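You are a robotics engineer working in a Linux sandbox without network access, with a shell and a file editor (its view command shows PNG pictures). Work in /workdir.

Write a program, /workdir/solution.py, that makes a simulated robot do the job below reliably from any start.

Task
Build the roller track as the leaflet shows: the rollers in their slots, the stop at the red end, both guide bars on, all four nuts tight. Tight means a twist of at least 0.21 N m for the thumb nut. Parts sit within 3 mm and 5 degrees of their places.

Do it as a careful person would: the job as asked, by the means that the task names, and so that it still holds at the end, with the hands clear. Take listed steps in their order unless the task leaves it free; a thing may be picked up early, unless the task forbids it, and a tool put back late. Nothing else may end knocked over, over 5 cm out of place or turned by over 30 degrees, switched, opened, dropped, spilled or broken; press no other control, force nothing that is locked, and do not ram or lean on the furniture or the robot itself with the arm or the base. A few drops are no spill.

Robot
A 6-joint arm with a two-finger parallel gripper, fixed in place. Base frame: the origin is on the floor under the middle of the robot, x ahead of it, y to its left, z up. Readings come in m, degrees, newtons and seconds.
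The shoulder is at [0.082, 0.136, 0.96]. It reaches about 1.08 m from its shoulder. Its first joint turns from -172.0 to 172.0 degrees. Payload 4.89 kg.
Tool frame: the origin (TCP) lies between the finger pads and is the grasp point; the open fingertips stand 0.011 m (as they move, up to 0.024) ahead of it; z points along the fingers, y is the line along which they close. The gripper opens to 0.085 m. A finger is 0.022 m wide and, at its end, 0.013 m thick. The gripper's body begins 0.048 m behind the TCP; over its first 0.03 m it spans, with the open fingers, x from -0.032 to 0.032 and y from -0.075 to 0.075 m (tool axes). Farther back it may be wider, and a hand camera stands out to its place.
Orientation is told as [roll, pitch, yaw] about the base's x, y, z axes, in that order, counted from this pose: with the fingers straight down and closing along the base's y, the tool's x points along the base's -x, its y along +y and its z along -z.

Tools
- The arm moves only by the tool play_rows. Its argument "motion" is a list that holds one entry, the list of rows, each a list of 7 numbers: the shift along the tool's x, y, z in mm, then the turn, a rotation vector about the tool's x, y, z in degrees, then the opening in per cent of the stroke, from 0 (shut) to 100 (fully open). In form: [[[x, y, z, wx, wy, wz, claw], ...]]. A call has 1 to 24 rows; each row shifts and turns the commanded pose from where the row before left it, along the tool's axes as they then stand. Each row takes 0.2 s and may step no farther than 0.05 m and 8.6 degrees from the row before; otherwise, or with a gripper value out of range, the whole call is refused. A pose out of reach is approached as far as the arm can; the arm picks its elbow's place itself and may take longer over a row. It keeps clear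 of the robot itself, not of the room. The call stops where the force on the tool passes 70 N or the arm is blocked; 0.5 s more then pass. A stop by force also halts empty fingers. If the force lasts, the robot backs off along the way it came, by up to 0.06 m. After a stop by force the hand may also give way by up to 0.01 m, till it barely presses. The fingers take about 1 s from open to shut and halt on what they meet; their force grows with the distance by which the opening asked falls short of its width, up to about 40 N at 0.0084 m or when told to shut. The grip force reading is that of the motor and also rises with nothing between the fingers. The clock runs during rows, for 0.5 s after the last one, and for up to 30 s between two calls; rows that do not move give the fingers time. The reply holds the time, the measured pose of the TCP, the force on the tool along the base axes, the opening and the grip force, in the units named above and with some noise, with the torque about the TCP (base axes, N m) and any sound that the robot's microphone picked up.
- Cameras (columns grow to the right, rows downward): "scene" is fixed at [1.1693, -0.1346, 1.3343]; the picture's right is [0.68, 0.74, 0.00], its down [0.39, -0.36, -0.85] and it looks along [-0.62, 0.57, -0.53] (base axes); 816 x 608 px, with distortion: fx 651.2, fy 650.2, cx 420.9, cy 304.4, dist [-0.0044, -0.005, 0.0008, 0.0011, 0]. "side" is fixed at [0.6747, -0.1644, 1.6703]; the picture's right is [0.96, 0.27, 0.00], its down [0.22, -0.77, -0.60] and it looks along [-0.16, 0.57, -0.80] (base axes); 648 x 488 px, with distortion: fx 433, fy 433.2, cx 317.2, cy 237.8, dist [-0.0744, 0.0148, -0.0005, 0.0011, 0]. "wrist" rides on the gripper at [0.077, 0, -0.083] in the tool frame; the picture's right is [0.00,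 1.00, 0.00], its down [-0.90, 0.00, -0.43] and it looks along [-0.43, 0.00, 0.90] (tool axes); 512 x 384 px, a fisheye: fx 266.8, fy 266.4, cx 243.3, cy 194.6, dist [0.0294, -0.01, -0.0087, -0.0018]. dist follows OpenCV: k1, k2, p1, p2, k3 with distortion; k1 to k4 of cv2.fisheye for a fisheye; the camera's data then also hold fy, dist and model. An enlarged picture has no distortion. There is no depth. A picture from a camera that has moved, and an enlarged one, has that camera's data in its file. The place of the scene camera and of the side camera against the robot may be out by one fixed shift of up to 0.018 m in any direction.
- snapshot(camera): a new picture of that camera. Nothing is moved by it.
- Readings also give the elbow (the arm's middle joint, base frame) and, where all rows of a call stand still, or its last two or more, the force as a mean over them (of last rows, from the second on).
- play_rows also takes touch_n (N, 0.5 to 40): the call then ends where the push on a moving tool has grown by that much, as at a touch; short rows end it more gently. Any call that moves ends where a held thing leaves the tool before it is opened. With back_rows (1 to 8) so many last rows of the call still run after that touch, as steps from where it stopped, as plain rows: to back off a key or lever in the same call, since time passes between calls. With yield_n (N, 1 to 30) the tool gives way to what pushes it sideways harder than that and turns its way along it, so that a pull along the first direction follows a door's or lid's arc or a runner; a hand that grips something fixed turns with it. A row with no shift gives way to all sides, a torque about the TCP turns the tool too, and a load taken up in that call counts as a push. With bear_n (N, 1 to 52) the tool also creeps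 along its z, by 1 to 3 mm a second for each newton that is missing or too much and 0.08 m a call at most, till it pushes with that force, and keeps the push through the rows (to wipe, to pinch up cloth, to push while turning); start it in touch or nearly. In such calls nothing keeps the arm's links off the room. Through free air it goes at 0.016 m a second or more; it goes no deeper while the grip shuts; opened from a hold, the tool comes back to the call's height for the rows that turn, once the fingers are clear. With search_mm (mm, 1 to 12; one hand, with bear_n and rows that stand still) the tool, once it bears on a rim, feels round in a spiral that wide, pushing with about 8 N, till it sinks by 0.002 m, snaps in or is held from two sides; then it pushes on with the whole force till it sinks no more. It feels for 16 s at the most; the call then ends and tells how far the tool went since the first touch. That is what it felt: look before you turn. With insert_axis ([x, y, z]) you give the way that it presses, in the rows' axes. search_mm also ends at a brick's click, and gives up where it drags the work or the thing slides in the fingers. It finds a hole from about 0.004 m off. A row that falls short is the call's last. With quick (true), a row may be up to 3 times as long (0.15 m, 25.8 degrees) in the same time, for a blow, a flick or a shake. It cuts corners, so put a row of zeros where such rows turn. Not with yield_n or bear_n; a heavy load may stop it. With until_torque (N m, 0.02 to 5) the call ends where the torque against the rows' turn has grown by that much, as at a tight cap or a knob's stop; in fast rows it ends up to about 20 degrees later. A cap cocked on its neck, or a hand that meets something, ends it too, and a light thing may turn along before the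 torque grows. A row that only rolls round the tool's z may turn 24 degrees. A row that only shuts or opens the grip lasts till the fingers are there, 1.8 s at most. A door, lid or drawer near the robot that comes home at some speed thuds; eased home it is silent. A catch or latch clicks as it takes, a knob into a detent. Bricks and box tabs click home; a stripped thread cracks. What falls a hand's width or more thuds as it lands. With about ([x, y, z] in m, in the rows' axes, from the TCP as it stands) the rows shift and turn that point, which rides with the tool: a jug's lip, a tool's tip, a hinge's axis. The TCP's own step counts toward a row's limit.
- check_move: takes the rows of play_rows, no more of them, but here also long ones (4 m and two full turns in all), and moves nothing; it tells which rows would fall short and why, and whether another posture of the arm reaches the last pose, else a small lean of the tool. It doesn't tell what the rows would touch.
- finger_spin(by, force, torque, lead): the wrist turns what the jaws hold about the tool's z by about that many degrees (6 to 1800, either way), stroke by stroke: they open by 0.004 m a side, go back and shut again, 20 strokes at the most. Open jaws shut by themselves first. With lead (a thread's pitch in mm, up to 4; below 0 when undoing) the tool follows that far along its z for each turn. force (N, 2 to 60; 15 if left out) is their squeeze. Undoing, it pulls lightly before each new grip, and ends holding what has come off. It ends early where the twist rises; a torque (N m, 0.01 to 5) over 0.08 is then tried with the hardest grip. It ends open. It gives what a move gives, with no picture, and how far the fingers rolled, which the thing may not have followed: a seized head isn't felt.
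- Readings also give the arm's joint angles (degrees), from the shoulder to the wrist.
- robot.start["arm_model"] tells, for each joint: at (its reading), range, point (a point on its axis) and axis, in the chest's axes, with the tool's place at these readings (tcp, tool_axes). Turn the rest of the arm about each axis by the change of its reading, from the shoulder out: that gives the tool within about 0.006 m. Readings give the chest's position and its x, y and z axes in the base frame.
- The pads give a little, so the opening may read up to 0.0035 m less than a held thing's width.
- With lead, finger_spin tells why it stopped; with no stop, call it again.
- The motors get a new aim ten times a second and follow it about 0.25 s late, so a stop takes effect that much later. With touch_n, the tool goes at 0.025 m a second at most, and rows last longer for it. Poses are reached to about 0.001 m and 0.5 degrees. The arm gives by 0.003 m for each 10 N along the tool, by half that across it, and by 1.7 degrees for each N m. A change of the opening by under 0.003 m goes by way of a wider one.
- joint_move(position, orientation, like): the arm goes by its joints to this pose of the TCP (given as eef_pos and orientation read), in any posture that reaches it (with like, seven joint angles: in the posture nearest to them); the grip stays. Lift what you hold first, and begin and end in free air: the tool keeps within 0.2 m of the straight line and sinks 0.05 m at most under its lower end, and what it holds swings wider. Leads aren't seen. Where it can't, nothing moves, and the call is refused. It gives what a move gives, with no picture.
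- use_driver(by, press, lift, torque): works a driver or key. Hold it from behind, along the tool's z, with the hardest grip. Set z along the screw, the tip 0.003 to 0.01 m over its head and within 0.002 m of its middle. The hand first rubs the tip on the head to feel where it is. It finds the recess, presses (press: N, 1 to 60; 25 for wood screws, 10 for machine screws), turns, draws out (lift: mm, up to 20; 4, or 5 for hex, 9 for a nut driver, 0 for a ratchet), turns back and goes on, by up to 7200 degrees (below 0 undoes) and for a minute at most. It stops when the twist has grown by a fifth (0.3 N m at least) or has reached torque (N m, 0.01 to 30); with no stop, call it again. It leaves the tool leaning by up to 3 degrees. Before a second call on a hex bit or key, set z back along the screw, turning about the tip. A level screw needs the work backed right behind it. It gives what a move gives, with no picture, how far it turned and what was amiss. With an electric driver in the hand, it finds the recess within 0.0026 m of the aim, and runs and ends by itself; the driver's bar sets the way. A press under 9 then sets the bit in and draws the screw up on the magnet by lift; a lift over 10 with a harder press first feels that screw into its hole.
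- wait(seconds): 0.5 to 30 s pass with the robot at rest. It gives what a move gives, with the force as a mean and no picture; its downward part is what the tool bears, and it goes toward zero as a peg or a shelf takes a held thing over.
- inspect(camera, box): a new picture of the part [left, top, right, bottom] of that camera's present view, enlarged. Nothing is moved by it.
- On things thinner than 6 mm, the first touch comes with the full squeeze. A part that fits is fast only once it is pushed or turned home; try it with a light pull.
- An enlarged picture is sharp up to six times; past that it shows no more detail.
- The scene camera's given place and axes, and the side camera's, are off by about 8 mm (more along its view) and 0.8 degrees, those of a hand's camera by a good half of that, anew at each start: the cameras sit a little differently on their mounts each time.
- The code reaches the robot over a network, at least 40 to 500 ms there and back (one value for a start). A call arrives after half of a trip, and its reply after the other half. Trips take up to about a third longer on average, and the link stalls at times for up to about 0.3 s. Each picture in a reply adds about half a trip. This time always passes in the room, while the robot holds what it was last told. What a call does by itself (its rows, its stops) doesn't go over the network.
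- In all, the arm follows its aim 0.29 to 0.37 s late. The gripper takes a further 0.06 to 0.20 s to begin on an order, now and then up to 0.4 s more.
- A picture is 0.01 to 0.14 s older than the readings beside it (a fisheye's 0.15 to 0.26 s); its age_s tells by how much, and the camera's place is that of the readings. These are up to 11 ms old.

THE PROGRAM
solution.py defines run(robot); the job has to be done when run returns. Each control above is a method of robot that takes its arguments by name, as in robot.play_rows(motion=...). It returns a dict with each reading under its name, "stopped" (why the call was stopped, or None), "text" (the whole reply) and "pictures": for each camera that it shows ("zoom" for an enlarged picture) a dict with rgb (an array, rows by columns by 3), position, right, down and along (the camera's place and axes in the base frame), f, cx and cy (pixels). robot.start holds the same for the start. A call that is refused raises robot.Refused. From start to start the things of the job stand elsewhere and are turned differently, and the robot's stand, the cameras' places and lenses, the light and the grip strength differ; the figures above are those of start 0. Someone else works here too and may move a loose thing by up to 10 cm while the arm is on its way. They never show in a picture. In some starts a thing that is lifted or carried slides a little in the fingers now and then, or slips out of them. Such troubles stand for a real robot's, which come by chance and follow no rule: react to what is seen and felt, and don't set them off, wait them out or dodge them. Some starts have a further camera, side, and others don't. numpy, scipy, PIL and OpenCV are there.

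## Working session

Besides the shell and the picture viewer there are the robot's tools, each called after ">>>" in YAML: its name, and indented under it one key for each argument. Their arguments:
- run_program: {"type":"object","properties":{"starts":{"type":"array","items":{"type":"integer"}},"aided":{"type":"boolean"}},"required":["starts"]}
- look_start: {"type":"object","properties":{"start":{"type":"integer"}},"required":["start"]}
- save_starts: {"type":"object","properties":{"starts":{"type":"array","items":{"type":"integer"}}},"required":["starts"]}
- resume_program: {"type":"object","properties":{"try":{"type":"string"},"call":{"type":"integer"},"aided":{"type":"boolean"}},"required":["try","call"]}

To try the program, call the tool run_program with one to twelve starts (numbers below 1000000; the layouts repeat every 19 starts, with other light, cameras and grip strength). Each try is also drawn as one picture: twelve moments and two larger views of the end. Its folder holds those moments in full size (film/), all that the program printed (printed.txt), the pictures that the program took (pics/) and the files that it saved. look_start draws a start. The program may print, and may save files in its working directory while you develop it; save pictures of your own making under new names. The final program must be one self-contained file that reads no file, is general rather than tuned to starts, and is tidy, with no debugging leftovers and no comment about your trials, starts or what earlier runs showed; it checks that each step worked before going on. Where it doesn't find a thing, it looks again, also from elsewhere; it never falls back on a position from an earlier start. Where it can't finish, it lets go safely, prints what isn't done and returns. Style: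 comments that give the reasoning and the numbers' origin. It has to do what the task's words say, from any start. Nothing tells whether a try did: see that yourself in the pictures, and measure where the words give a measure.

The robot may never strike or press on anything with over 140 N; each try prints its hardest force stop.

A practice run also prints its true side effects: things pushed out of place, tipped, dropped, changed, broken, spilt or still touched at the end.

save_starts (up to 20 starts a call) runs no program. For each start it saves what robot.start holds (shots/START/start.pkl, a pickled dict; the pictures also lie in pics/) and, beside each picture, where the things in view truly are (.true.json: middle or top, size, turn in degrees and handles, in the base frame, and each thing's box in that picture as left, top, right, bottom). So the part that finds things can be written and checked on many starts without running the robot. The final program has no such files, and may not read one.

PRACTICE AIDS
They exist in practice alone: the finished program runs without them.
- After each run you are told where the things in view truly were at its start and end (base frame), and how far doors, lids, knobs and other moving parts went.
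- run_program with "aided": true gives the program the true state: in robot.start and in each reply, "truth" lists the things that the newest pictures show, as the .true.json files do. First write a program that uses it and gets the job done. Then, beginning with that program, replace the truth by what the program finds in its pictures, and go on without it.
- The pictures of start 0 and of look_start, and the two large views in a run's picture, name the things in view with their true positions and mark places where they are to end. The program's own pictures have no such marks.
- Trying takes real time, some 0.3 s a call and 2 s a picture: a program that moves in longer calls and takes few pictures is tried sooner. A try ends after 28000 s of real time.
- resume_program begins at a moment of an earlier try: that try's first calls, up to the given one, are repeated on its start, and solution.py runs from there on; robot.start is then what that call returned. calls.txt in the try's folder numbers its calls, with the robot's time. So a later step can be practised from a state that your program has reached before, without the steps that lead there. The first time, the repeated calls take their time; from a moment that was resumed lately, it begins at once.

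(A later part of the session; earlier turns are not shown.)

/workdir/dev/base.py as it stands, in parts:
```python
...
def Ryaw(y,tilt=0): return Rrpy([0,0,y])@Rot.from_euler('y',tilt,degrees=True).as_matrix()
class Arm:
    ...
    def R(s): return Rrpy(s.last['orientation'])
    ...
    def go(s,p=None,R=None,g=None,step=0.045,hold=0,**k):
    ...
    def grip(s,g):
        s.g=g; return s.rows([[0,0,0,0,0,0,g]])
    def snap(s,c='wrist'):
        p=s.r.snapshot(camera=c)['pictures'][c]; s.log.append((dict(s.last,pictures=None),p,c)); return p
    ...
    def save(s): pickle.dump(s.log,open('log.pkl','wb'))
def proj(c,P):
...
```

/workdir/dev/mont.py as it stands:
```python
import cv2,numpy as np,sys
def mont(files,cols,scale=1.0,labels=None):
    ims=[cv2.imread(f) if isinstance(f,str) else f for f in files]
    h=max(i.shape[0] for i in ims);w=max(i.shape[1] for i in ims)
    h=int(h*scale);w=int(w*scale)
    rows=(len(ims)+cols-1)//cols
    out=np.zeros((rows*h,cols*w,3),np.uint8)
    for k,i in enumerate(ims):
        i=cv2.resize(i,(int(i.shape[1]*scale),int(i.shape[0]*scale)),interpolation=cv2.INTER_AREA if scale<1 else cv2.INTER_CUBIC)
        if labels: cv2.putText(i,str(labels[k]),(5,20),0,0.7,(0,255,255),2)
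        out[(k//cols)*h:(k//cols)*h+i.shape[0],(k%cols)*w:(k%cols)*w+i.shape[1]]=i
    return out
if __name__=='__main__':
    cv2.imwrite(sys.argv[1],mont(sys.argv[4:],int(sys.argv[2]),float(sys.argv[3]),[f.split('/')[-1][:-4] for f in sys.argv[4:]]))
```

View /workdir/view/a.png

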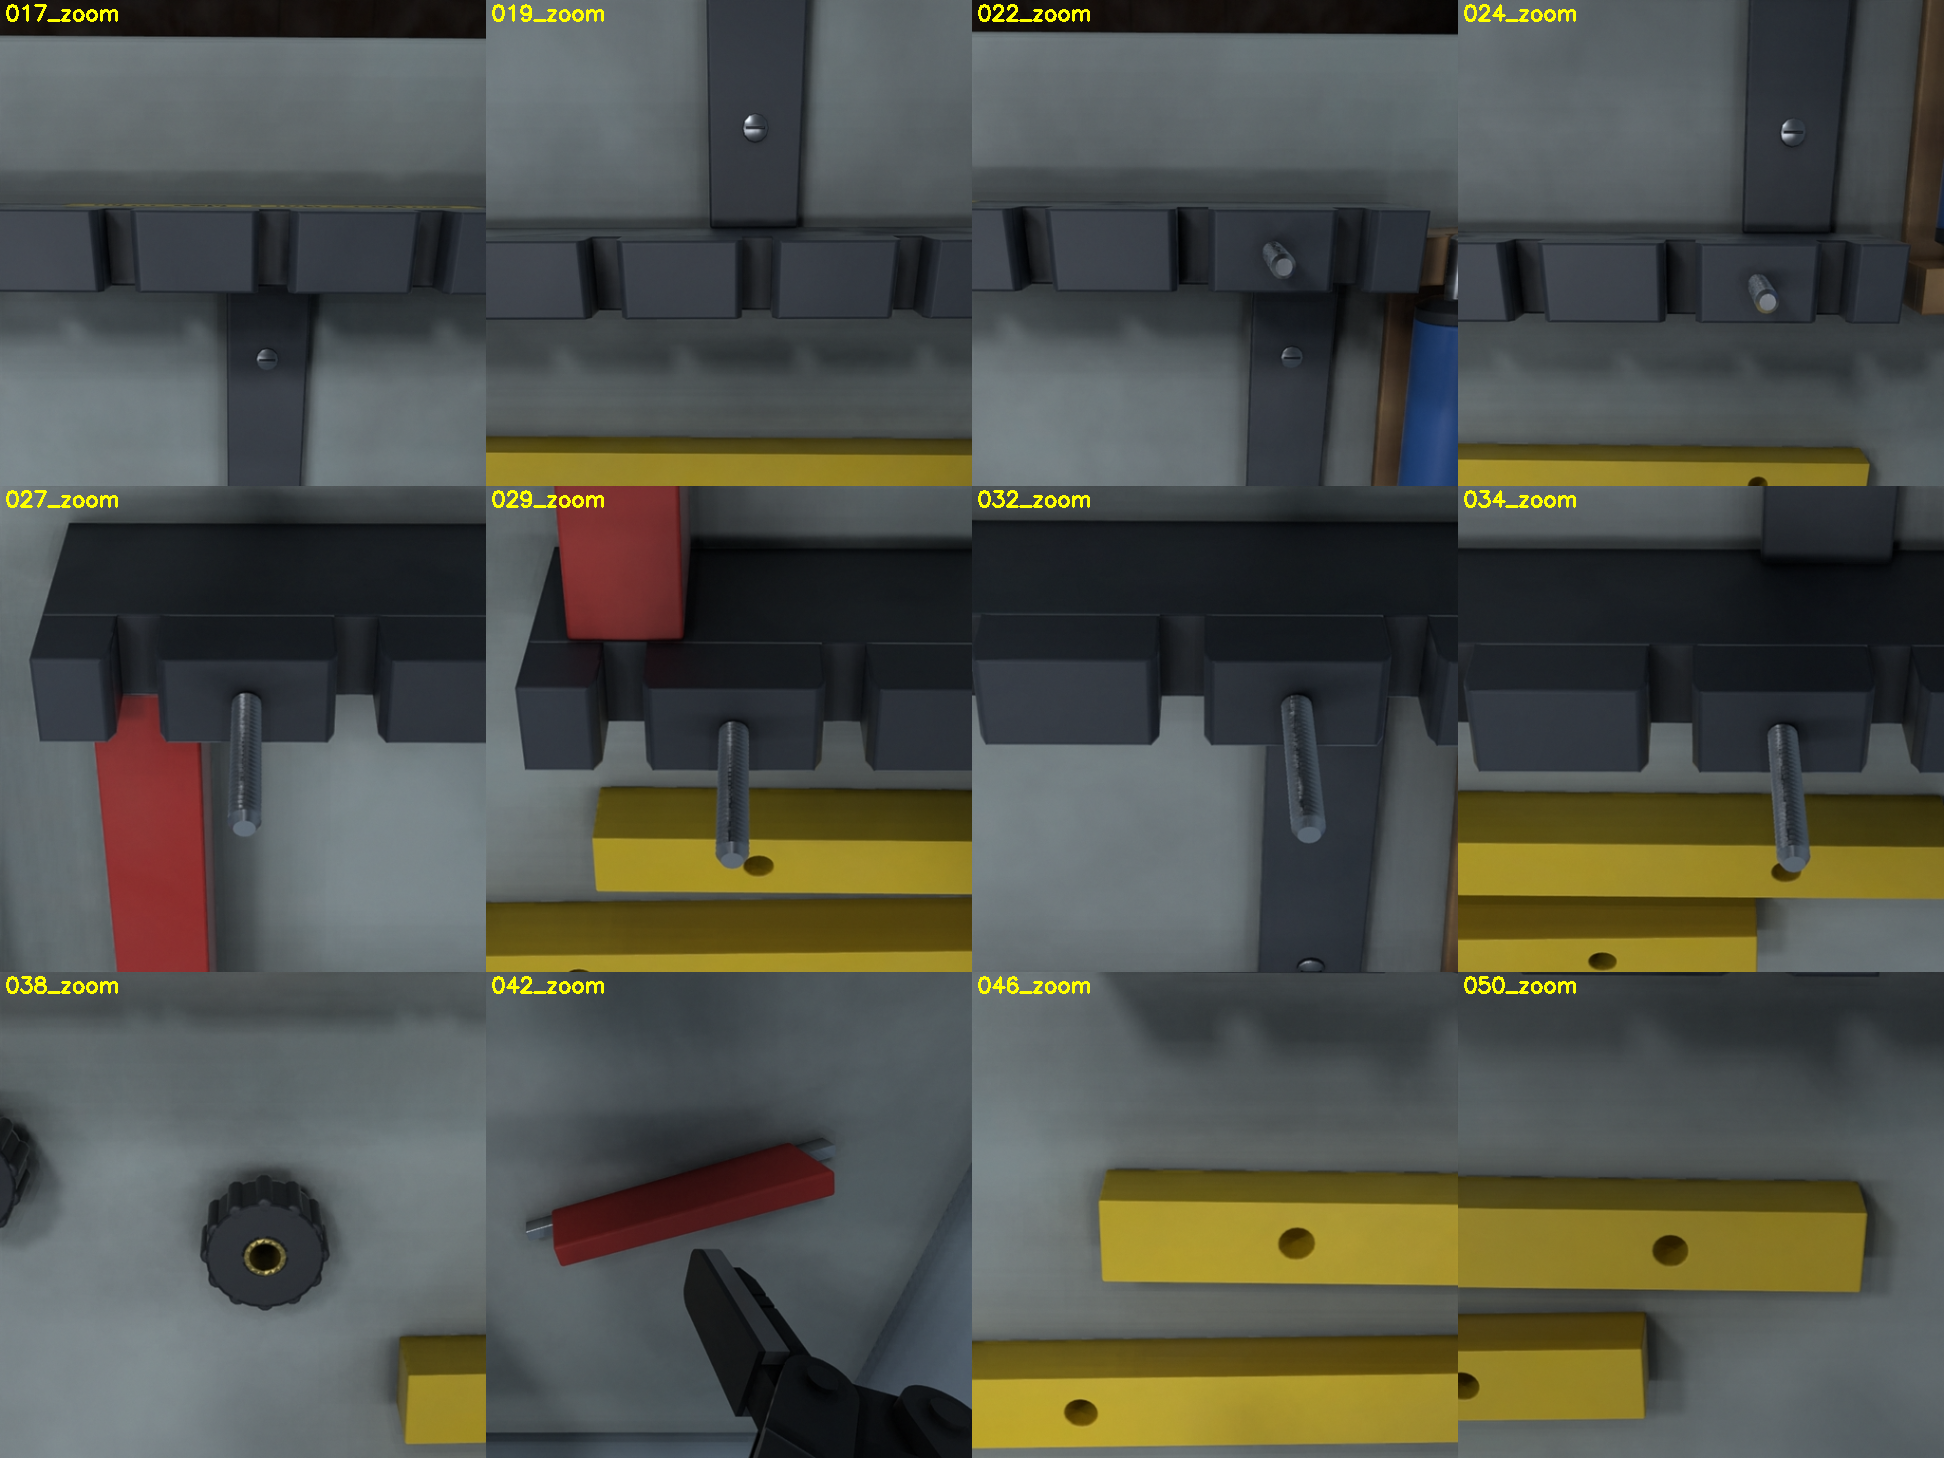

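```bash
cd /workdir; cat > dev/tri.py <<'E'
import json,numpy as np,cv2,sys,glob
sys.path.insert(0,'/workdir/dev')
from base import proj
def load(run,n):
    f=glob.glob(f'/workdir/runs/{run}*/pics/{n:03d}_*.json')[0]
    c=json.load(open(f))
    for k in('position','right','down','along'):c[k]=np.array(c[k])
    c['rgb']=cv2.imread(f[:-4]+'png')[...,::-1].copy()
    return c
def ray(c,u):
    d=(u[0]-c['cx'])/c['f']*c['right']+(u[1]-c['cy'])/c['f']*c['down']+c['along'];return d/np.linalg.norm(d)
def tri(obs):
    A=0;b=0
    for c,u in obs:
        d=ray(c,u);M=np.eye(3)-np.outer(d,d);A=A+M;b=b+M@c['position']
    P=np.linalg.solve(A,b)
    return P,[np.round(proj(c,P)-u,1).tolist() for c,u in obs]
def onz(c,u,z):
    d=ray(c,u);return c['position']+d*(z-c['position'][2])/d[2]
def ortho(c,C,ang,z,w,h,res):
    a=np.radians(ang);u=np.array([np.cos(a),np.sin(a),0]);v=np.array([np.sin(a),-np.cos(a),0])
    X,Y=np.meshgrid((np.arange(w)-w/2)*res,(np.arange(h)-h/2)*res)
    P=np.array([C[0],C[1],z])+X[...,None]*u+Y[...,None]*v
    m=proj(c,P).astype(np.float32)
    return cv2.remap(c['rgb'],m[...,0],m[...,1],cv2.INTER_LINEAR)
E
python3 -c "
import sys;sys.path.insert(0,'dev')
from tri import *
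L={n:load('004',n) for n in(9,12,14,17,19,22,24,27,29,32,34,38,42,46,50)}
s=.95
def m(x,y): return np.array([(x%486)/s,(y%486)/s])
np.set_printoptions(precision=4,suppress=True)
S=[]
for a,ua,b,ub in [(12,m(731,264),27,m(245,828)),(14,m(1217,302),29,m(731.5,860)),(22,m(1284,267),32,m(1309,834)),(24,m(1767,301),34,m(1795,863))]:
    P,r=tri([(L[a],ua),(L[b],ub)]);print('stud',P,r);S.append(P)
print(np.linalg.norm(S[0]-S[1]),np.linalg.norm(S[2]-S[3]),np.linalg.norm(S[0]-S[2]),np.linalg.norm(S[1]-S[3]),np.mean(S,0))
print('railtop',tri([(L[12],m(585,290)),(L[27],m(39,740))]))
print('railtop',tri([(L[14],m(1074,317)),(L[29],m(526,769))]))
print('slot floor',tri([(L[12],m(809,284)),(L[27],m(355,694))]))
print('slot floor',tri([(L[14],m(1293,309)),(L[29],m(842,721))]))
print('red top',tri([(L[14],m(1105,232)),(L[29],m(568,638))]))
print('hole',tri([(L[14],m(1234,473)),(L[29],m(758,865)),(L[46],m(1296,1243))]))
print('hole',tri([(L[34],m(1786,872)),(L[50],m(1670,1250))]))
print('screw',tri([(L[22],m(1292,357)),(L[32],m(1310,965))]))
print('nut',onz(L[38],m(264,1256),.758))
print(L[38]['f'],L[27]['f'],L[12]['f'])
"

```

```text
stud [0.574  0.2727 0.8146] [[0.1, -0.1], [-0.1, 0.0]]
stud [0.7027 0.4012 0.8148] [[0.1, 0.0], [-0.4, 0.0]]
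stud [0.3511 0.4955 0.8149] [[-1.0, -0.1], [1.3, 0.0]]
stud [0.4798 0.6239 0.815 ] [[0.6, 0.0], [-0.7, -0.1]]
0.18180929693867268 0.18176054587514576 0.315159568569316 0.31511234118153686 [0.5269 0.4483 0.8149]
railtop (array([0.6117, 0.2501, 0.7854]), [[-0.4, -0.1], [0.6, -0.0]])
railtop (array([0.7399, 0.3789, 0.786 ]), [[0.2, 0.0], [-0.6, 0.1]])
slot floor (array([0.5652, 0.2973, 0.7725]), [[-1.6, -0.1], [2.2, 0.3]])
slot floor (array([0.6938, 0.4254, 0.773 ]), [[-0.2, 0.0], [0.0, 0.0]])
red top (array([0.7183, 0.369 , 0.7726]), [[-0.7, -0.0], [0.7, -0.1]])
hole (array([0.7531, 0.4603, 0.7569]), [[0.0, 0.2], [-0.1, 0.1], [-0.3, -0.3]])
hole (array([0.5318, 0.6844, 0.7578]), [[0.5, -0.2], [-0.6, 0.1]])
screw (array([0.3638, 0.5094, 0.8253]), [[-4.7, -0.2], [6.6, 0.7]])
nut [0.8448 0.3756 0.758 ]
1096.2 1059.0 631.8
```

```bash
cd /workdir; python3 -c "
import sys;sys.path.insert(0,'dev')
from tri import *
from mont import mont
L={n:load('004',n) for n in(9,12,14,17,19,22,24,27,29,32,34,38,42,46,50)}
def g(im,res):
    im=np.clip(im.astype(float)**0.75*4.5,0,255).astype(np.uint8)[...,::-1].copy()
    h,w=im.shape[:2]
    for k in range(-200,200):
        x=int(round(w/2+k*0.001/res));y=int(round(h/2+k*0.001/res))
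        l=16 if k%10==0 else 10 if k%5==0 else 4
        cv2.line(im,(x,h//2-l),(x,h//2),(0,255,0),1);cv2.line(im,(w//2-l,y),(w//2,y),(0,255,0),1)
        if k%10==0: cv2.putText(im,str(k),(x-8,h//2-20),0,0.4,(0,255,0));cv2.putText(im,str(k),(w//2-45,y+4),0,0.4,(0,255,0))
    return im
res=0.0001
o=[g(ortho(L[27],[0.574,0.2727],-45,0.7856,900,400,res),res),g(ortho(L[27],[0.574,0.2727],-45,0.7727,900,400,res),res),
g(ortho(L[46],[0.7531,0.4603],-45,0.7569,900,400,res),res),g(ortho(L[38],[0.8448,0.3756],-45,0.7588,900,400,res),res),
g(ortho(L[27],[0.574,0.2727],-45,0.8146,900,400,res),res),g(ortho(L[14],[0.7027,0.4012],-45,0.7727,900,400,res),res)]
cv2.imwrite('view/a.png',mont(o,2))
"

```

```text
(no output)
```

View /workdir/view/a.png

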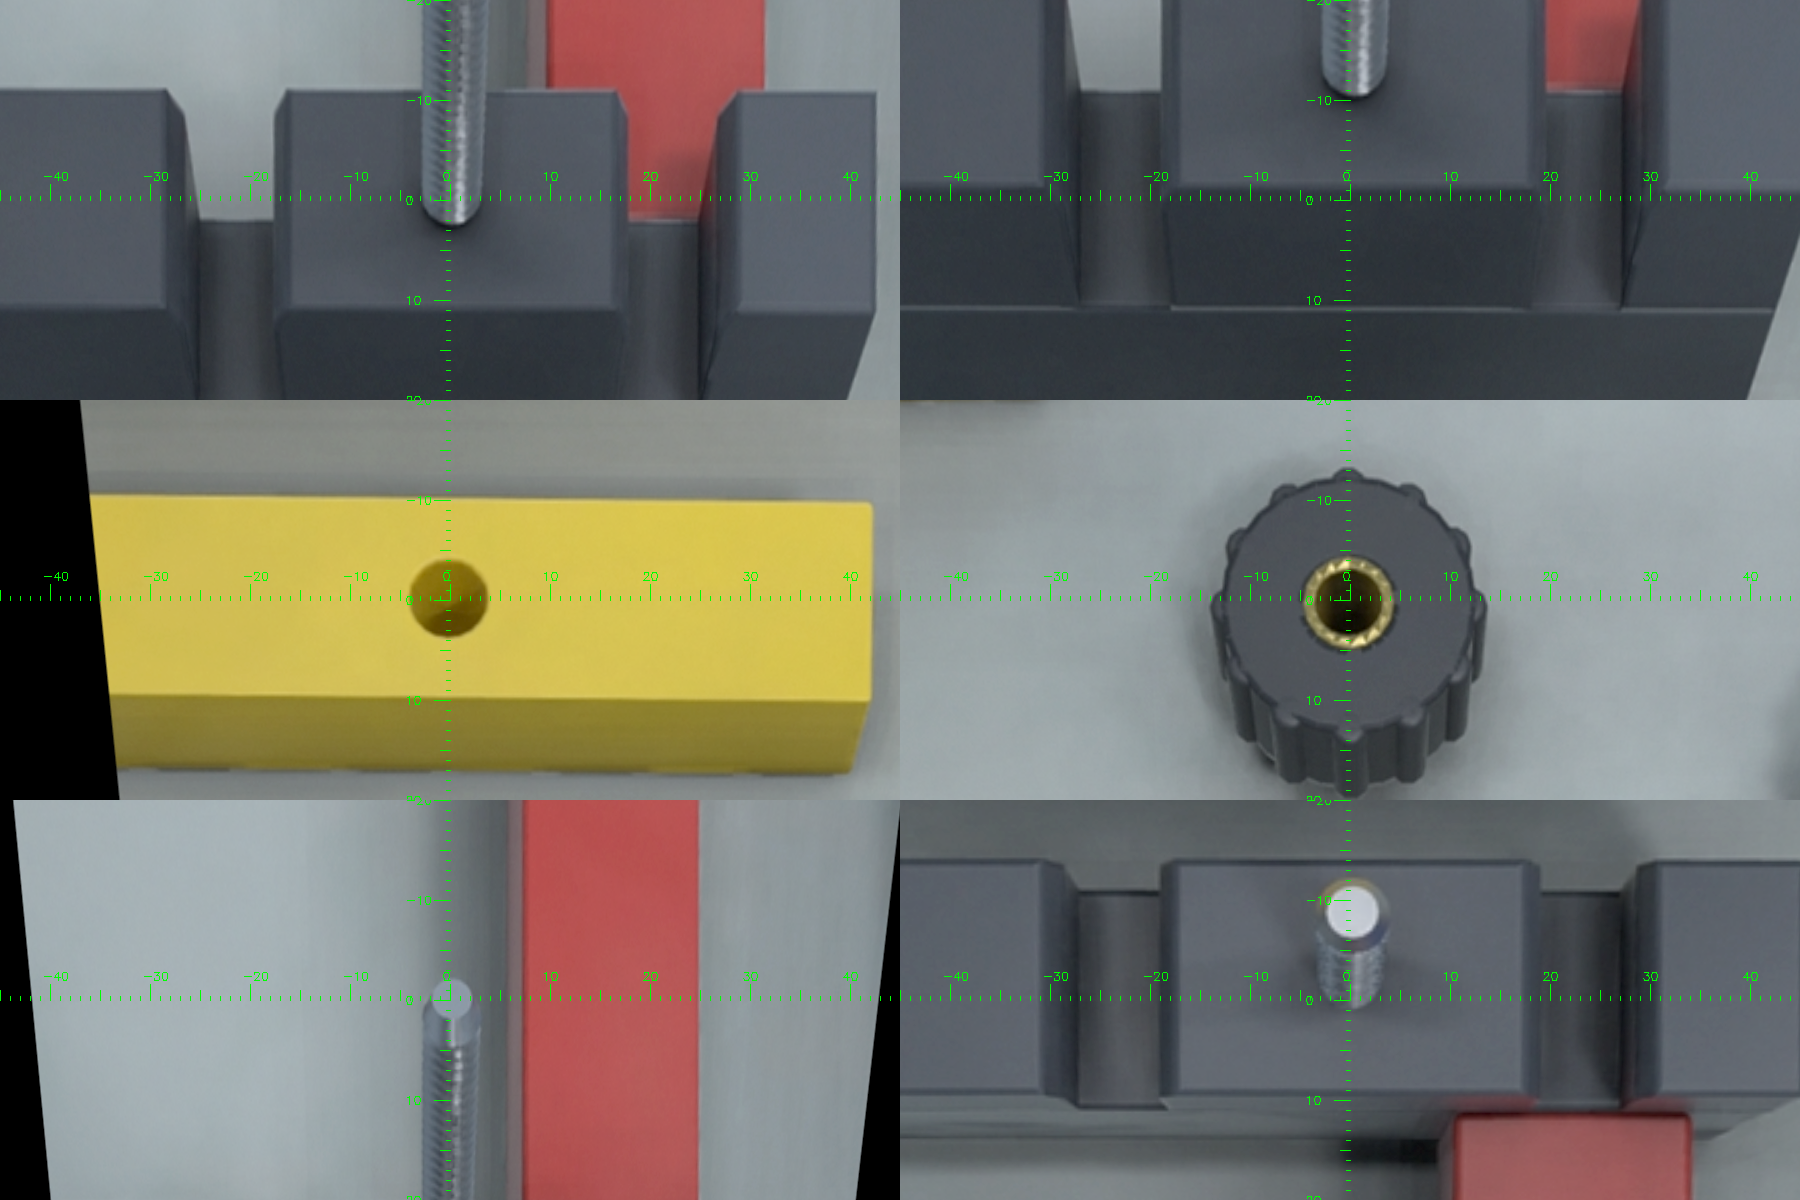

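```bash
cd /workdir
cat > dev/p2.py <<'E'
def run(robot):
    a=Arm(robot)
    st={'p':a.p,'R':a.R}
    def cgo(p,R,hold=0,step=0.045,tag='',**k):
        p0,R0=st['p'],st['R'];p=np.array(p,float)
        w=Rot.from_matrix(R0.T@R).as_rotvec()
        n=max(1,int(np.ceil(max(np.linalg.norm(p-p0)/step,np.degrees(np.linalg.norm(w))/8.4))))
        rows=[[*((R0@Rot.from_rotvec(w*i/n).as_matrix()).T@(p-p0)/n*1000),*np.degrees(w/n),a.g] for i in range(n)]+[[0,0,0,0,0,0,a.g]]*hold
        a.last=robot.play_rows(motion=[[list(map(float,r)) for r in rows]],**k)
        st['p'],st['R']=p,R
        print(tag,'d',np.round((p-p0)*1000,1),'err',np.round((a.p-p)*1000,1),np.round(np.degrees(Rot.from_matrix(a.R@R.T).as_rotvec()),1),a.last['joint angles'],a.last['stopped'] or '')
    C=np.array([0.535,0.445,0.90]);R=Ryaw(45)
    cgo(C,R);cgo(C,R);cgo(C,R)
    for d in ([0.1,0,0],[0,0,0],[0,0.1,0],[0,0,0],[0,0,0.1],[0,0,0],[-0.1,-0.1,0],[0,0,0]):
        cgo(C+d,R,tag='big');cgo(C+d,R,tag='   stay')
    for ax in range(3):
        p=C.copy()
        for d in (0.0005,0.0005,0.0005,0.001,-0.0005,-0.0005,-0.0005,-0.001,0.003,-0.003):
            p=p+np.eye(3)[ax]*d;cgo(p,R,tag='small')
    for i in range(3):
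        cgo(C+[0,0,0.03],R,step=0.01,tag='up');cgo(C,R,step=0.005,tag='down')
    for y in (45.2,45.4,45.6,45.4,45.2,45): cgo(C,Ryaw(y),tag='yaw')
    for y in (.2,.4,.6,.4,.2,0): cgo(C,Ryaw(45,y),tag='tilt')
    # fingertip reach at several openings: touch the table inside the frame
    T=np.array([0.58,0.395,0.80])
    for g in (0,25,35,50,100):
        a.g=g; a.go(T,Ryaw(45),hold=3); a.go(T-[0,0,0.028],Ryaw(45),step=0.01); a.go(T-[0,0,0.055],Ryaw(45),step=0.002,touch_n=3); a.grip(g)
        a.go(T,Ryaw(45));
        if g in(0,35): a.snap()
    a.save()
E
cat dev/base.py dev/p2.py > solution.py
```

```text
(no output)
```

>>> run_program:
  starts: [1]
  aided: true

```text
start 1: the program ran to its end; ended at 137 s after 94 calls; force stops 0; side effects: none; picture: runs/005_start1/film.png
truly, at the start (base frame, m): track roller middle [0.179, 0.706, 0.756], turned -81.0 degrees; track roller middle [0.289, 0.677, 0.766], turned -42.0 degrees; track roller middle [0.33, 0.64, 0.766], turned -42.0 degrees; track roller middle [0.372, 0.602, 0.766], turned -42.0 degrees; track roller middle [0.711, 0.271, 0.766], turned -46.0 degrees; track roller middle [0.75, 0.231, 0.766], turned -46.0 degrees; track roller middle [0.79, 0.191, 0.766], turned -46.0 degrees; track roller middle [0.926, 0.143, 0.752], turned 123.0 degrees; end stop middle [0.475, 0.886, 0.761], turned 64.0 degrees; guide bar middle [0.706, 0.561, 0.748], turned -44.0 degrees; guide bar middle [0.643, 0.566, 0.748], turned -45.0 degrees; thumb nut middle [0.844, 0.369, 0.749], turned 45.0 degrees; thumb nut middle [0.878, 0.311, 0.749], turned -122.0 degrees; thumb nut middle [1.003, 0.482, 0.749], turned -88.0 degrees; thumb nut middle [0.955, 0.451, 0.749], turned 131.0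 degrees; roller holder middle [0.31, 0.659, 0.755], turned -42.0 degrees
truly, at the end (base frame, m): track roller middle [0.179, 0.706, 0.756], turned -81.0 degrees; track roller middle [0.289, 0.677, 0.766], turned -42.0 degrees; track roller middle [0.33, 0.64, 0.766], turned -42.0 degrees; track roller middle [0.372, 0.602, 0.766], turned -42.0 degrees; track roller middle [0.711, 0.271, 0.766], turned -46.0 degrees; track roller middle [0.75, 0.231, 0.766], turned -46.0 degrees; track roller middle [0.79, 0.191, 0.766], turned -46.0 degrees; track roller middle [0.926, 0.143, 0.752], turned 123.0 degrees; end stop middle [0.475, 0.886, 0.761], turned 64.0 degrees; guide bar middle [0.706, 0.561, 0.748], turned -44.0 degrees; guide bar middle [0.643, 0.566, 0.748], turned -45.0 degrees; thumb nut middle [0.844, 0.369, 0.749], turned 45.0 degrees; thumb nut middle [0.878, 0.311, 0.749], turned -122.0 degrees; thumb nut middle [1.003, 0.482, 0.749], turned -88.0 degrees; thumb nut middle [0.955, 0.451, 0.749], turned 131.0 degrees; roller holder middle [0.77, 0.211, 0.755], turned -46.0 degrees
T [-0.04, -0.03, 0.0] g 0.03 0.1  {}
t 115.3 [0.5812, 0.3959, 0.7636] [0.0, 0.0, 45.0] F [-0.2, -0.1, 0.3] T [0.02, 0.02, 0.03] g 0.03 0.1 stopped in row 7: the force on the tool changed by as much as was asked; the commanded pose now lies on the row's line, as far along as the tool got {'stopped in row 7': "the force on the tool changed by as much as was asked; the commanded pose now lies on the row's line, as far along as the tool got"}
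t 116.5 [0.5812, 0.3959, 0.7636] [0.0, 0.0, 45.0] F [0.1, -0.2, 0.3] T [-0.03, 0.01, 0.0] g 0.03 0.1  {'mean force': [0.07, -0.27, 0.14]}
t 117.7 [0.5806, 0.3941, 0.7999] [-0.1, -0.1, 45.0] F [-0.2, 0.2, -0.1] T [0.0, -0.01, -0.03] g 0.03 0.2  {}
t 120.1 [0.5799, 0.3951, 0.7993] [0.0, 0.0, 45.0] F [0.9, 0.0, -0.2] T [0.0, 0.0, 0.01] g 0.0429 0.1  {'mean force': [0.39, -0.2, -0.15]}
t 121.8 [0.5797, 0.3955, 0.7732] [0.0, 0.0, 45.0] F [-0.9, 0.1, 0.3] T [0.0, -0.01, 0.02] g 0.0429 0.0  {}
t 124.2 [0.5785, 0.3958, 0.7621] [0.0, 0.0, 45.0] F [-0.2, 0.2, 0.1] T [0.01, 0.04, 0.0] g 0.0429 0.1 stopped in row 8: the force on the tool changed by as much as was asked; the commanded pose now lies on the row's line, as far along as the tool got {'stopped in row 8': "the force on the tool changed by as much as was asked; the commanded pose now lies on the row's line, as far along as the tool got"}
t 125.4 [0.5785, 0.3958, 0.7621] [0.0, 0.0, 45.0] F [-0.3, -0.9, -0.1] T [0.0, 0.03, -0.03] g 0.0429 0.0  {'mean force': [0.03, 0.07, 0.12]}
t 126.6 [0.5825, 0.3947, 0.7992] [0.0, -0.1, 45.0] F [-0.1, -0.5, -0.2] T [0.01, 0.02, 0.0] g 0.0429 0.2  {}
t 129.0 [0.5792, 0.3941, 0.8006] [0.0, 0.0, 45.0] F [-0.3, 0.1, -0.3] T [-0.01, 0.01, 0.01] g 0.0854 0.0  {'mean force': [-0.01, -0.14, 0.02]}
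t 130.7 [0.5785, 0.3955, 0.773] [0.0, 0.0, 45.0] F [-0.2, 0.0, 0.7] T [0.02, -0.02, -0.02] g 0.0854 0.2  {}
t 134.4 [0.5801, 0.3951, 0.7508] [0.0, 0.0, 45.0] F [-0.4, -0.2, 1.8] T [-0.04, 0.0, 0.0] g 0.0854 0.1 stopped in row 14: the force on the tool changed by as much as was asked; the commanded pose now lies on the row's line, as far along as the tool got {'stopped in row 14': "the force on the tool changed by as much as was asked; the commanded pose now lies on the row's line, as far along as the tool got"}
t 135.6 [0.5801, 0.3951, 0.7508] [0.0, 0.0, 45.0] F [1.0, -0.2, 0.7] T [0.0, 0.01, 0.01] g 0.0854 0.0  {'mean force': [0.12, -0.02, -0.09]}
t 137.0 [0.5795, 0.3958, 0.7999] [-0.1, -0.1, 45.0] F [-0.4, 0.4, -0.1] T [0.04, 0.0, 0.04] g 0.0854 0.1  {}
```

```bash
cd /workdir; head -72 runs/005_start1/printed.txt
```

```text
 d [ 138.   -22.9 -179.6] err [ 0.  -0.2 -0.4] [0.2 0.1 0. ] [31.1, 27.5, 0.0, 92.4, 120.0, 89.7, -13.9] 
 d [0. 0. 0.] err [-0.3  0.1  0. ] [ 0.2 -0.1 -0.1] [31.2, 27.5, 0.0, 92.5, 120.1, 89.8, -13.7] 
 d [0. 0. 0.] err [-0.3  0.1 -0.1] [ 0.2 -0.1 -0.1] [31.2, 27.5, 0.0, 92.4, 120.1, 89.8, -13.7] 
big d [100.   0.   0.] err [ 0.2 -1.1 -0.9] [ 0.2  0.1 -0.1] [26.9, 36.9, 0.0, 77.0, 114.0, 89.7, -17.9] 
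   stay d [0. 0. 0.] err [-0.1 -1.1 -0.8] [ 0.2 -0.1 -0.1] [27.0, 36.8, 0.0, 77.2, 114.2, 89.8, -17.9] 
big d [-100.    0.    0.] err [-0.2 -0.6 -0.2] [ 0.1 -0.1 -0.1] [31.2, 27.5, 0.0, 92.4, 120.0, 89.9, -13.7] 
   stay d [0. 0. 0.] err [-0.6 -0.7 -0.5] [ 0.1  0.1 -0.1] [31.2, 27.5, 0.0, 92.4, 119.9, 89.9, -13.7] 
big d [  0. 100.   0.] err [-1.3  0.  -1.4] [-0.1  0.1 -0.1] [38.3, 36.5, 0.0, 77.8, 114.1, 90.0, -6.5] 
   stay d [0. 0. 0.] err [-1.1 -0.7 -1.6] [ 0.1  0.1 -0.1] [38.2, 36.4, 0.0, 78.0, 114.4, 89.9, -6.6] 
big d [   0. -100.    0.] err [-0.1  0.3 -0.1] [ 0.3 -0.  -0.1] [31.2, 27.5, 0.0, 92.3, 119.9, 89.8, -13.7] 
   stay d [0. 0. 0.] err [-0.1  0.4 -0.1] [ 0.1  0.1 -0.1] [31.3, 27.6, 0.0, 92.1, 119.7, 89.9, -13.6] 
big d [  0.   0. 100.] err [-0.7 -0.8  0.2] [ 0.1  0.1 -0.1] [31.2, 22.1, 0.0, 84.4, 106.6, 89.9, -13.7] 
   stay d [0. 0. 0.] err [-0.4 -0.7 -0.1] [ 0.1  0.1 -0.1] [31.2, 22.2, 0.0, 84.4, 106.5, 89.9, -13.7] 
big d [   0.    0. -100.] err [-1.2 -0.1  1.1] [ 0.1  0.1 -0.1] [31.3, 27.4, 0.0, 92.3, 119.6, 89.9, -13.6] 
   stay d [0. 0. 0.] err [-1.1 -0.1  1. ] [ 0.1  0.1 -0.1] [31.3, 27.4, 0.0, 92.3, 119.7, 89.9, -13.6] 
big d [-100. -100.    0.] err [ 0.7 -0.3 -1. ] [ 0.2 -0.1 -0.1] [27.2, 10.7, 0.0, 116.5, 127.3, 89.8, -17.7] 
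   stay d [0. 0. 0.] err [ 0.9 -0.2 -0.9] [ 0.1  0.1 -0.1] [27.2, 10.8, 0.0, 116.3, 127.1, 89.9, -17.6] 
big d [100. 100.   0.] err [-0.5  0.  -0.3] [-0.1  0.2 -0.1] [31.3, 27.6, 0.0, 92.2, 119.6, 90.0, -13.6] 
   stay d [0. 0. 0.] err [-0.8 -0.5 -0.3] [ 0.1  0.1 -0.1] [31.2, 27.5, 0.0, 92.4, 119.9, 89.9, -13.7] 
small d [0.5 0.  0. ] err [-0.3 -0.1 -0.2] [ 0.1  0.1 -0.1] [31.2, 27.6, 0.0, 92.2, 119.8, 89.9, -13.7] 
small d [0.5 0.  0. ] err [ 0.4 -0.5 -0.3] [ 0.1  0.1 -0.1] [31.1, 27.7, 0.0, 92.1, 119.7, 89.9, -13.8] 
small d [0.5 0.  0. ] err [-0.2 -0.5 -0.3] [ 0.1  0.1 -0.1] [31.1, 27.7, 0.0, 92.1, 119.7, 89.9, -13.7] 
small d [1. 0. 0.] err [ 0.2  0.1 -0.1] [ 0.1  0.1 -0.1] [31.1, 27.8, 0.0, 91.8, 119.6, 89.9, -13.7] 
small d [-0.5  0.   0. ] err [-0.3 -0.4 -0.1] [ 0.1  0.1 -0.1] [31.1, 27.7, 0.0, 92.0, 119.7, 89.9, -13.7] 
small d [-0.5  0.   0. ] err [ 0.1 -0.3 -0.1] [ 0.1  0.1 -0.1] [31.1, 27.7, 0.0, 92.0, 119.7, 89.9, -13.7] 
small d [-0.5  0.   0. ] err [-0.6  0.2 -0.1] [ 0.1  0.1 -0.1] [31.2, 27.6, 0.0, 92.2, 119.8, 89.9, -13.6] 
small d [-1.  0.  0.] err [ 0.4  0.2 -0.1] [ 0.1  0.1 -0.1] [31.2, 27.6, 0.0, 92.2, 119.7, 89.9, -13.6] 
small d [3. 0. 0.] err [-0.4  0.4 -0.2] [ 0.1  0.1 -0.1] [31.1, 27.8, 0.0, 91.8, 119.6, 89.9, -13.7] 
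small d [-3.  0.  0.] err [0.2 0.4 0.1] [ 0.1  0.1 -0.1] [31.2, 27.6, 0.0, 92.2, 119.8, 89.9, -13.6] 
small d [0.  0.5 0. ] err [-0.4  0.7  0. ] [ 0.1  0.1 -0.1] [31.3, 27.6, 0.0, 92.1, 119.7, 89.9, -13.6] 
small d [0.  0.5 0. ] err [-0.4  0.2  0. ] [ 0.1  0.1 -0.1] [31.3, 27.6, 0.0, 92.1, 119.7, 89.9, -13.6] 
small d [0.  0.5 0. ] err [0.1 1.1 0.1] [ 0.1  0.1 -0.1] [31.4, 27.8, 0.0, 91.9, 119.6, 89.9, -13.5] 
small d [0. 1. 0.] err [0.1 0.1 0.1] [ 0.1  0.1 -0.1] [31.4, 27.8, 0.0, 91.9, 119.6, 89.9, -13.5] 
small d [ 0.  -0.5  0. ] err [0.1 0.6 0.1] [ 0.1  0.1 -0.1] [31.4, 27.8, 0.0, 91.9, 119.6, 89.9, -13.5] 
small d [ 0.  -0.5  0. ] err [0.4 0.3 0.1] [ 0.1  0.1 -0.1] [31.3, 27.8, 0.0, 91.9, 119.6, 89.9, -13.5] 
small d [ 0.  -0.5  0. ] err [-0.4  0.3  0.2] [ 0.1  0.1 -0.1] [31.3, 27.6, 0.0, 92.1, 119.7, 89.9, -13.5] 
small d [ 0. -1.  0.] err [-0.7 -0.2  0.1] [ 0.1  0.1 -0.1] [31.2, 27.5, 0.0, 92.3, 119.8, 89.9, -13.6] 
small d [0. 3. 0.] err [-0.6 -0.6  0.3] [ 0.1  0.1 -0.1] [31.4, 27.7, 0.0, 92.0, 119.6, 89.9, -13.4] 
small d [ 0. -3.  0.] err [-0.5  0.1  0.1] [ 0.1  0.1 -0.1] [31.2, 27.5, 0.0, 92.2, 119.8, 89.9, -13.6] 
small d [0.  0.  0.5] err [-0.1 -0.7 -0.3] [ 0.1  0.1 -0.1] [31.2, 27.5, 0.0, 92.3, 119.7, 89.9, -13.7] 
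small d [0.  0.  0.5] err [-0.5  0.1  0.4] [ 0.1  0.1 -0.1] [31.3, 27.5, 0.0, 92.2, 119.6, 89.9, -13.6] 
small d [0.  0.  0.5] err [-0.5  0.1 -0.1] [ 0.1  0.1 -0.1] [31.3, 27.5, 0.0, 92.2, 119.6, 89.9, -13.6] 
small d [0. 0. 1.] err [-0.5  0.1  0. ] [ 0.1  0.1 -0.1] [31.3, 27.4, 0.0, 92.1, 119.5, 89.9, -13.6] 
small d [ 0.   0.  -0.5] err [-0.4  0.1  0.4] [ 0.1  0.1 -0.1] [31.3, 27.4, 0.0, 92.1, 119.5, 89.9, -13.6] 
small d [ 0.   0.  -0.5] err [-0.5  0.1  0.9] [ 0.1  0.1 -0.1] [31.3, 27.4, 0.0, 92.1, 119.5, 89.9, -13.6] 
small d [ 0.   0.  -0.5] err [-0.5  0.1  0.2] [ 0.1  0.1 -0.1] [31.3, 27.5, 0.0, 92.2, 119.6, 89.9, -13.6] 
small d [ 0.  0. -1.] err [-0.5  0.3  0.5] [ 0.1  0.1 -0.1] [31.3, 27.5, 0.0, 92.2, 119.7, 89.9, -13.6] 
small d [0. 0. 3.] err [-0.4  0.3  0.3] [ 0.1  0.1 -0.1] [31.3, 27.3, 0.0, 92.0, 119.3, 89.9, -13.6] 
small d [ 0.  0. -3.] err [-0.4  0.3  0.3] [ 0.1  0.1 -0.1] [31.3, 27.5, 0.0, 92.2, 119.7, 89.9, -13.6] 
up d [ 0.  0. 30.] err [-0.2  1.6  0.6] [ 0.1  0.1 -0.1] [31.3, 25.8, 0.0, 90.0, 115.7, 89.9, -13.5] 
down d [  0.   0. -30.] err [ 0.5  0.5 -0.4] [ 0.1  0.1 -0.1] [31.2, 27.7, 0.0, 92.1, 119.8, 89.9, -13.6] 
up d [ 0.  0. 30.] err [0.  0.3 0.6] [ 0.1  0.1 -0.1] [31.2, 25.7, 0.0, 90.1, 115.8, 89.9, -13.6] 
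down d [  0.   0. -30.] err [0.  0.4 0.5] [ 0.1  0.1 -0.1] [31.2, 27.6, 0.0, 92.1, 119.7, 89.9, -13.6] 
up d [ 0.  0. 30.] err [-1.  -0.1  0.3] [ 0.1  0.1 -0.1] [31.3, 25.6, 0.0, 90.3, 115.8, 89.9, -13.6] 
down d [  0.   0. -30.] err [0.1 0.5 0.4] [ 0.1  0.1 -0.1] [31.3, 27.6, 0.0, 92.1, 119.7, 89.9, -13.6] 
yaw d [0. 0. 0.] err [0.  0.5 0.3] [0.1 0.1 0.2] [31.3, 27.6, 0.0, 92.1, 119.7, 89.9, -14.1] 
yaw d [0. 0. 0.] err [ 0.5 -0.6 -0.9] [0.1 0.1 0. ] [31.2, 27.6, 0.0, 92.2, 119.8, 89.9, -14.2] 
yaw d [0. 0. 0.] err [ 0.8  1.2 -0.9] [ 0.1  0.1 -0.2] [31.3, 27.8, 0.0, 92.0, 119.7, 89.9, -14.1] 
yaw d [0. 0. 0.] err [-0.2  0.6  0.2] [0.1 0.1 0. ] [31.3, 27.6, 0.0, 92.1, 119.7, 89.9, -14.1] 
yaw d [0. 0. 0.] err [-0.2  0.6  0.2] [0.1 0.1 0.2] [31.3, 27.6, 0.0, 92.1, 119.7, 89.9, -14.1] 
yaw d [0. 0. 0.] err [ 0.6 -0.2  0.2] [ 0.1  0.1 -0.1] [31.2, 27.6, 0.0, 92.2, 119.7, 89.9, -13.7] 
tilt d [0. 0. 0.] err [ 0.   0.7 -0.5] [ 0.2 -0.1 -0.1] [31.3, 27.7, 0.0, 92.2, 119.8, 89.9, -13.6] 
tilt d [0. 0. 0.] err [ 0.   0.5 -0.3] [ 0.1  0.2 -0.1] [31.2, 27.8, 0.0, 91.7, 119.0, 89.9, -13.6] 
tilt d [0. 0. 0.] err [ 0.1  0.6 -0.2] [ 0.2  0.1 -0.1] [31.2, 27.8, 0.0, 91.7, 119.0, 89.9, -13.6] 
tilt d [0. 0. 0.] err [ 0.1  0.6 -0.2] [ 0.1  0.2 -0.1] [31.2, 27.8, 0.0, 91.7, 119.0, 89.9, -13.6] 
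tilt d [0. 0. 0.] err [ 0.1  0.6 -0.2] [-0.1  0.4 -0.1] [31.2, 27.8, 0.0, 91.7, 119.0, 89.9, -13.6] 
tilt d [0. 0. 0.] err [ 0.1  0.6 -0.2] [ 0.1  0.1 -0.1] [31.2, 27.6, 0.0, 92.2, 119.8, 89.9, -13.6] 
t 94.4 [0.5795, 0.3948, 0.8002] [0.0, 0.1, 44.9] F [0.4, 0.3, -0.5] T [0.02, -0.01, 0.0] g 0.0 16.0  {'mean force': [0.64, -0.39, -0.54]}
t 96.0 [0.5801, 0.3952, 0.7715] [0.0, 0.1, 44.9] F [0.5, -0.3, 0.0] T [0.0, -0.02, 0.03] g 0.0 15.5  {}
t 98.2 [0.5802, 0.3952, 0.7639] [0.0, 0.0, 45.0] F [0.9, -0.2, 0.2] T [-0.01, 0.01, 0.01] g 0.0 15.6 stopped in row 7: the force on the tool changed by as much as was asked; the commanded pose now lies on the row's line, as far along as the tool got {'stopped in row 7': "the force on the tool changed by as much as was asked; the commanded pose now lies on the row's line, as far along as the tool got"}
t 99.4 [0.5802, 0.3952, 0.7639] [0.0, -0.1, 45.0] F [0.4, 0.3, 0.4] T [0.02, 0.0, -0.01] g 0.0 15.0  {'mean force': [-0.06, 0.22, 0.62]}
t 100.6 [0.5804, 0.3939, 0.8] [-0.1, -0.1, 45.0] F [-0.2, -0.3, 0.3] T [-0.01, 0.01, -0.02] g 0.0 15.5  {}
```

```bash
cd /workdir
cat > dev/p3.py <<'E'
def run(robot):
    a=Arm(robot)
    T=robot.start['truth']
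    b=np.mean([t['centre'] for t in T if t['name']=='guide bar'],0)
    u=np.array([1,-1,0])/2**.5;v=np.array([1,1,0])/2**.5
    C=b-0.17*v;C[2]=1.08
    a.go([*a.p[:2],1.08])
    for s,w in((-0.33,0.06),(-0.33,0.2),(0,0.2),(0,0.04),(0.33,0.06),(0.33,0.2)):
        a.go(C+u*s+v*w,Ryaw(45,0),hold=2);a.snap()
E
cat dev/base.py dev/p3.py | sed 's/^        print(.t.,/        if l["stopped"]: print("t",/' > solution.py
```

```text
(no output)
```

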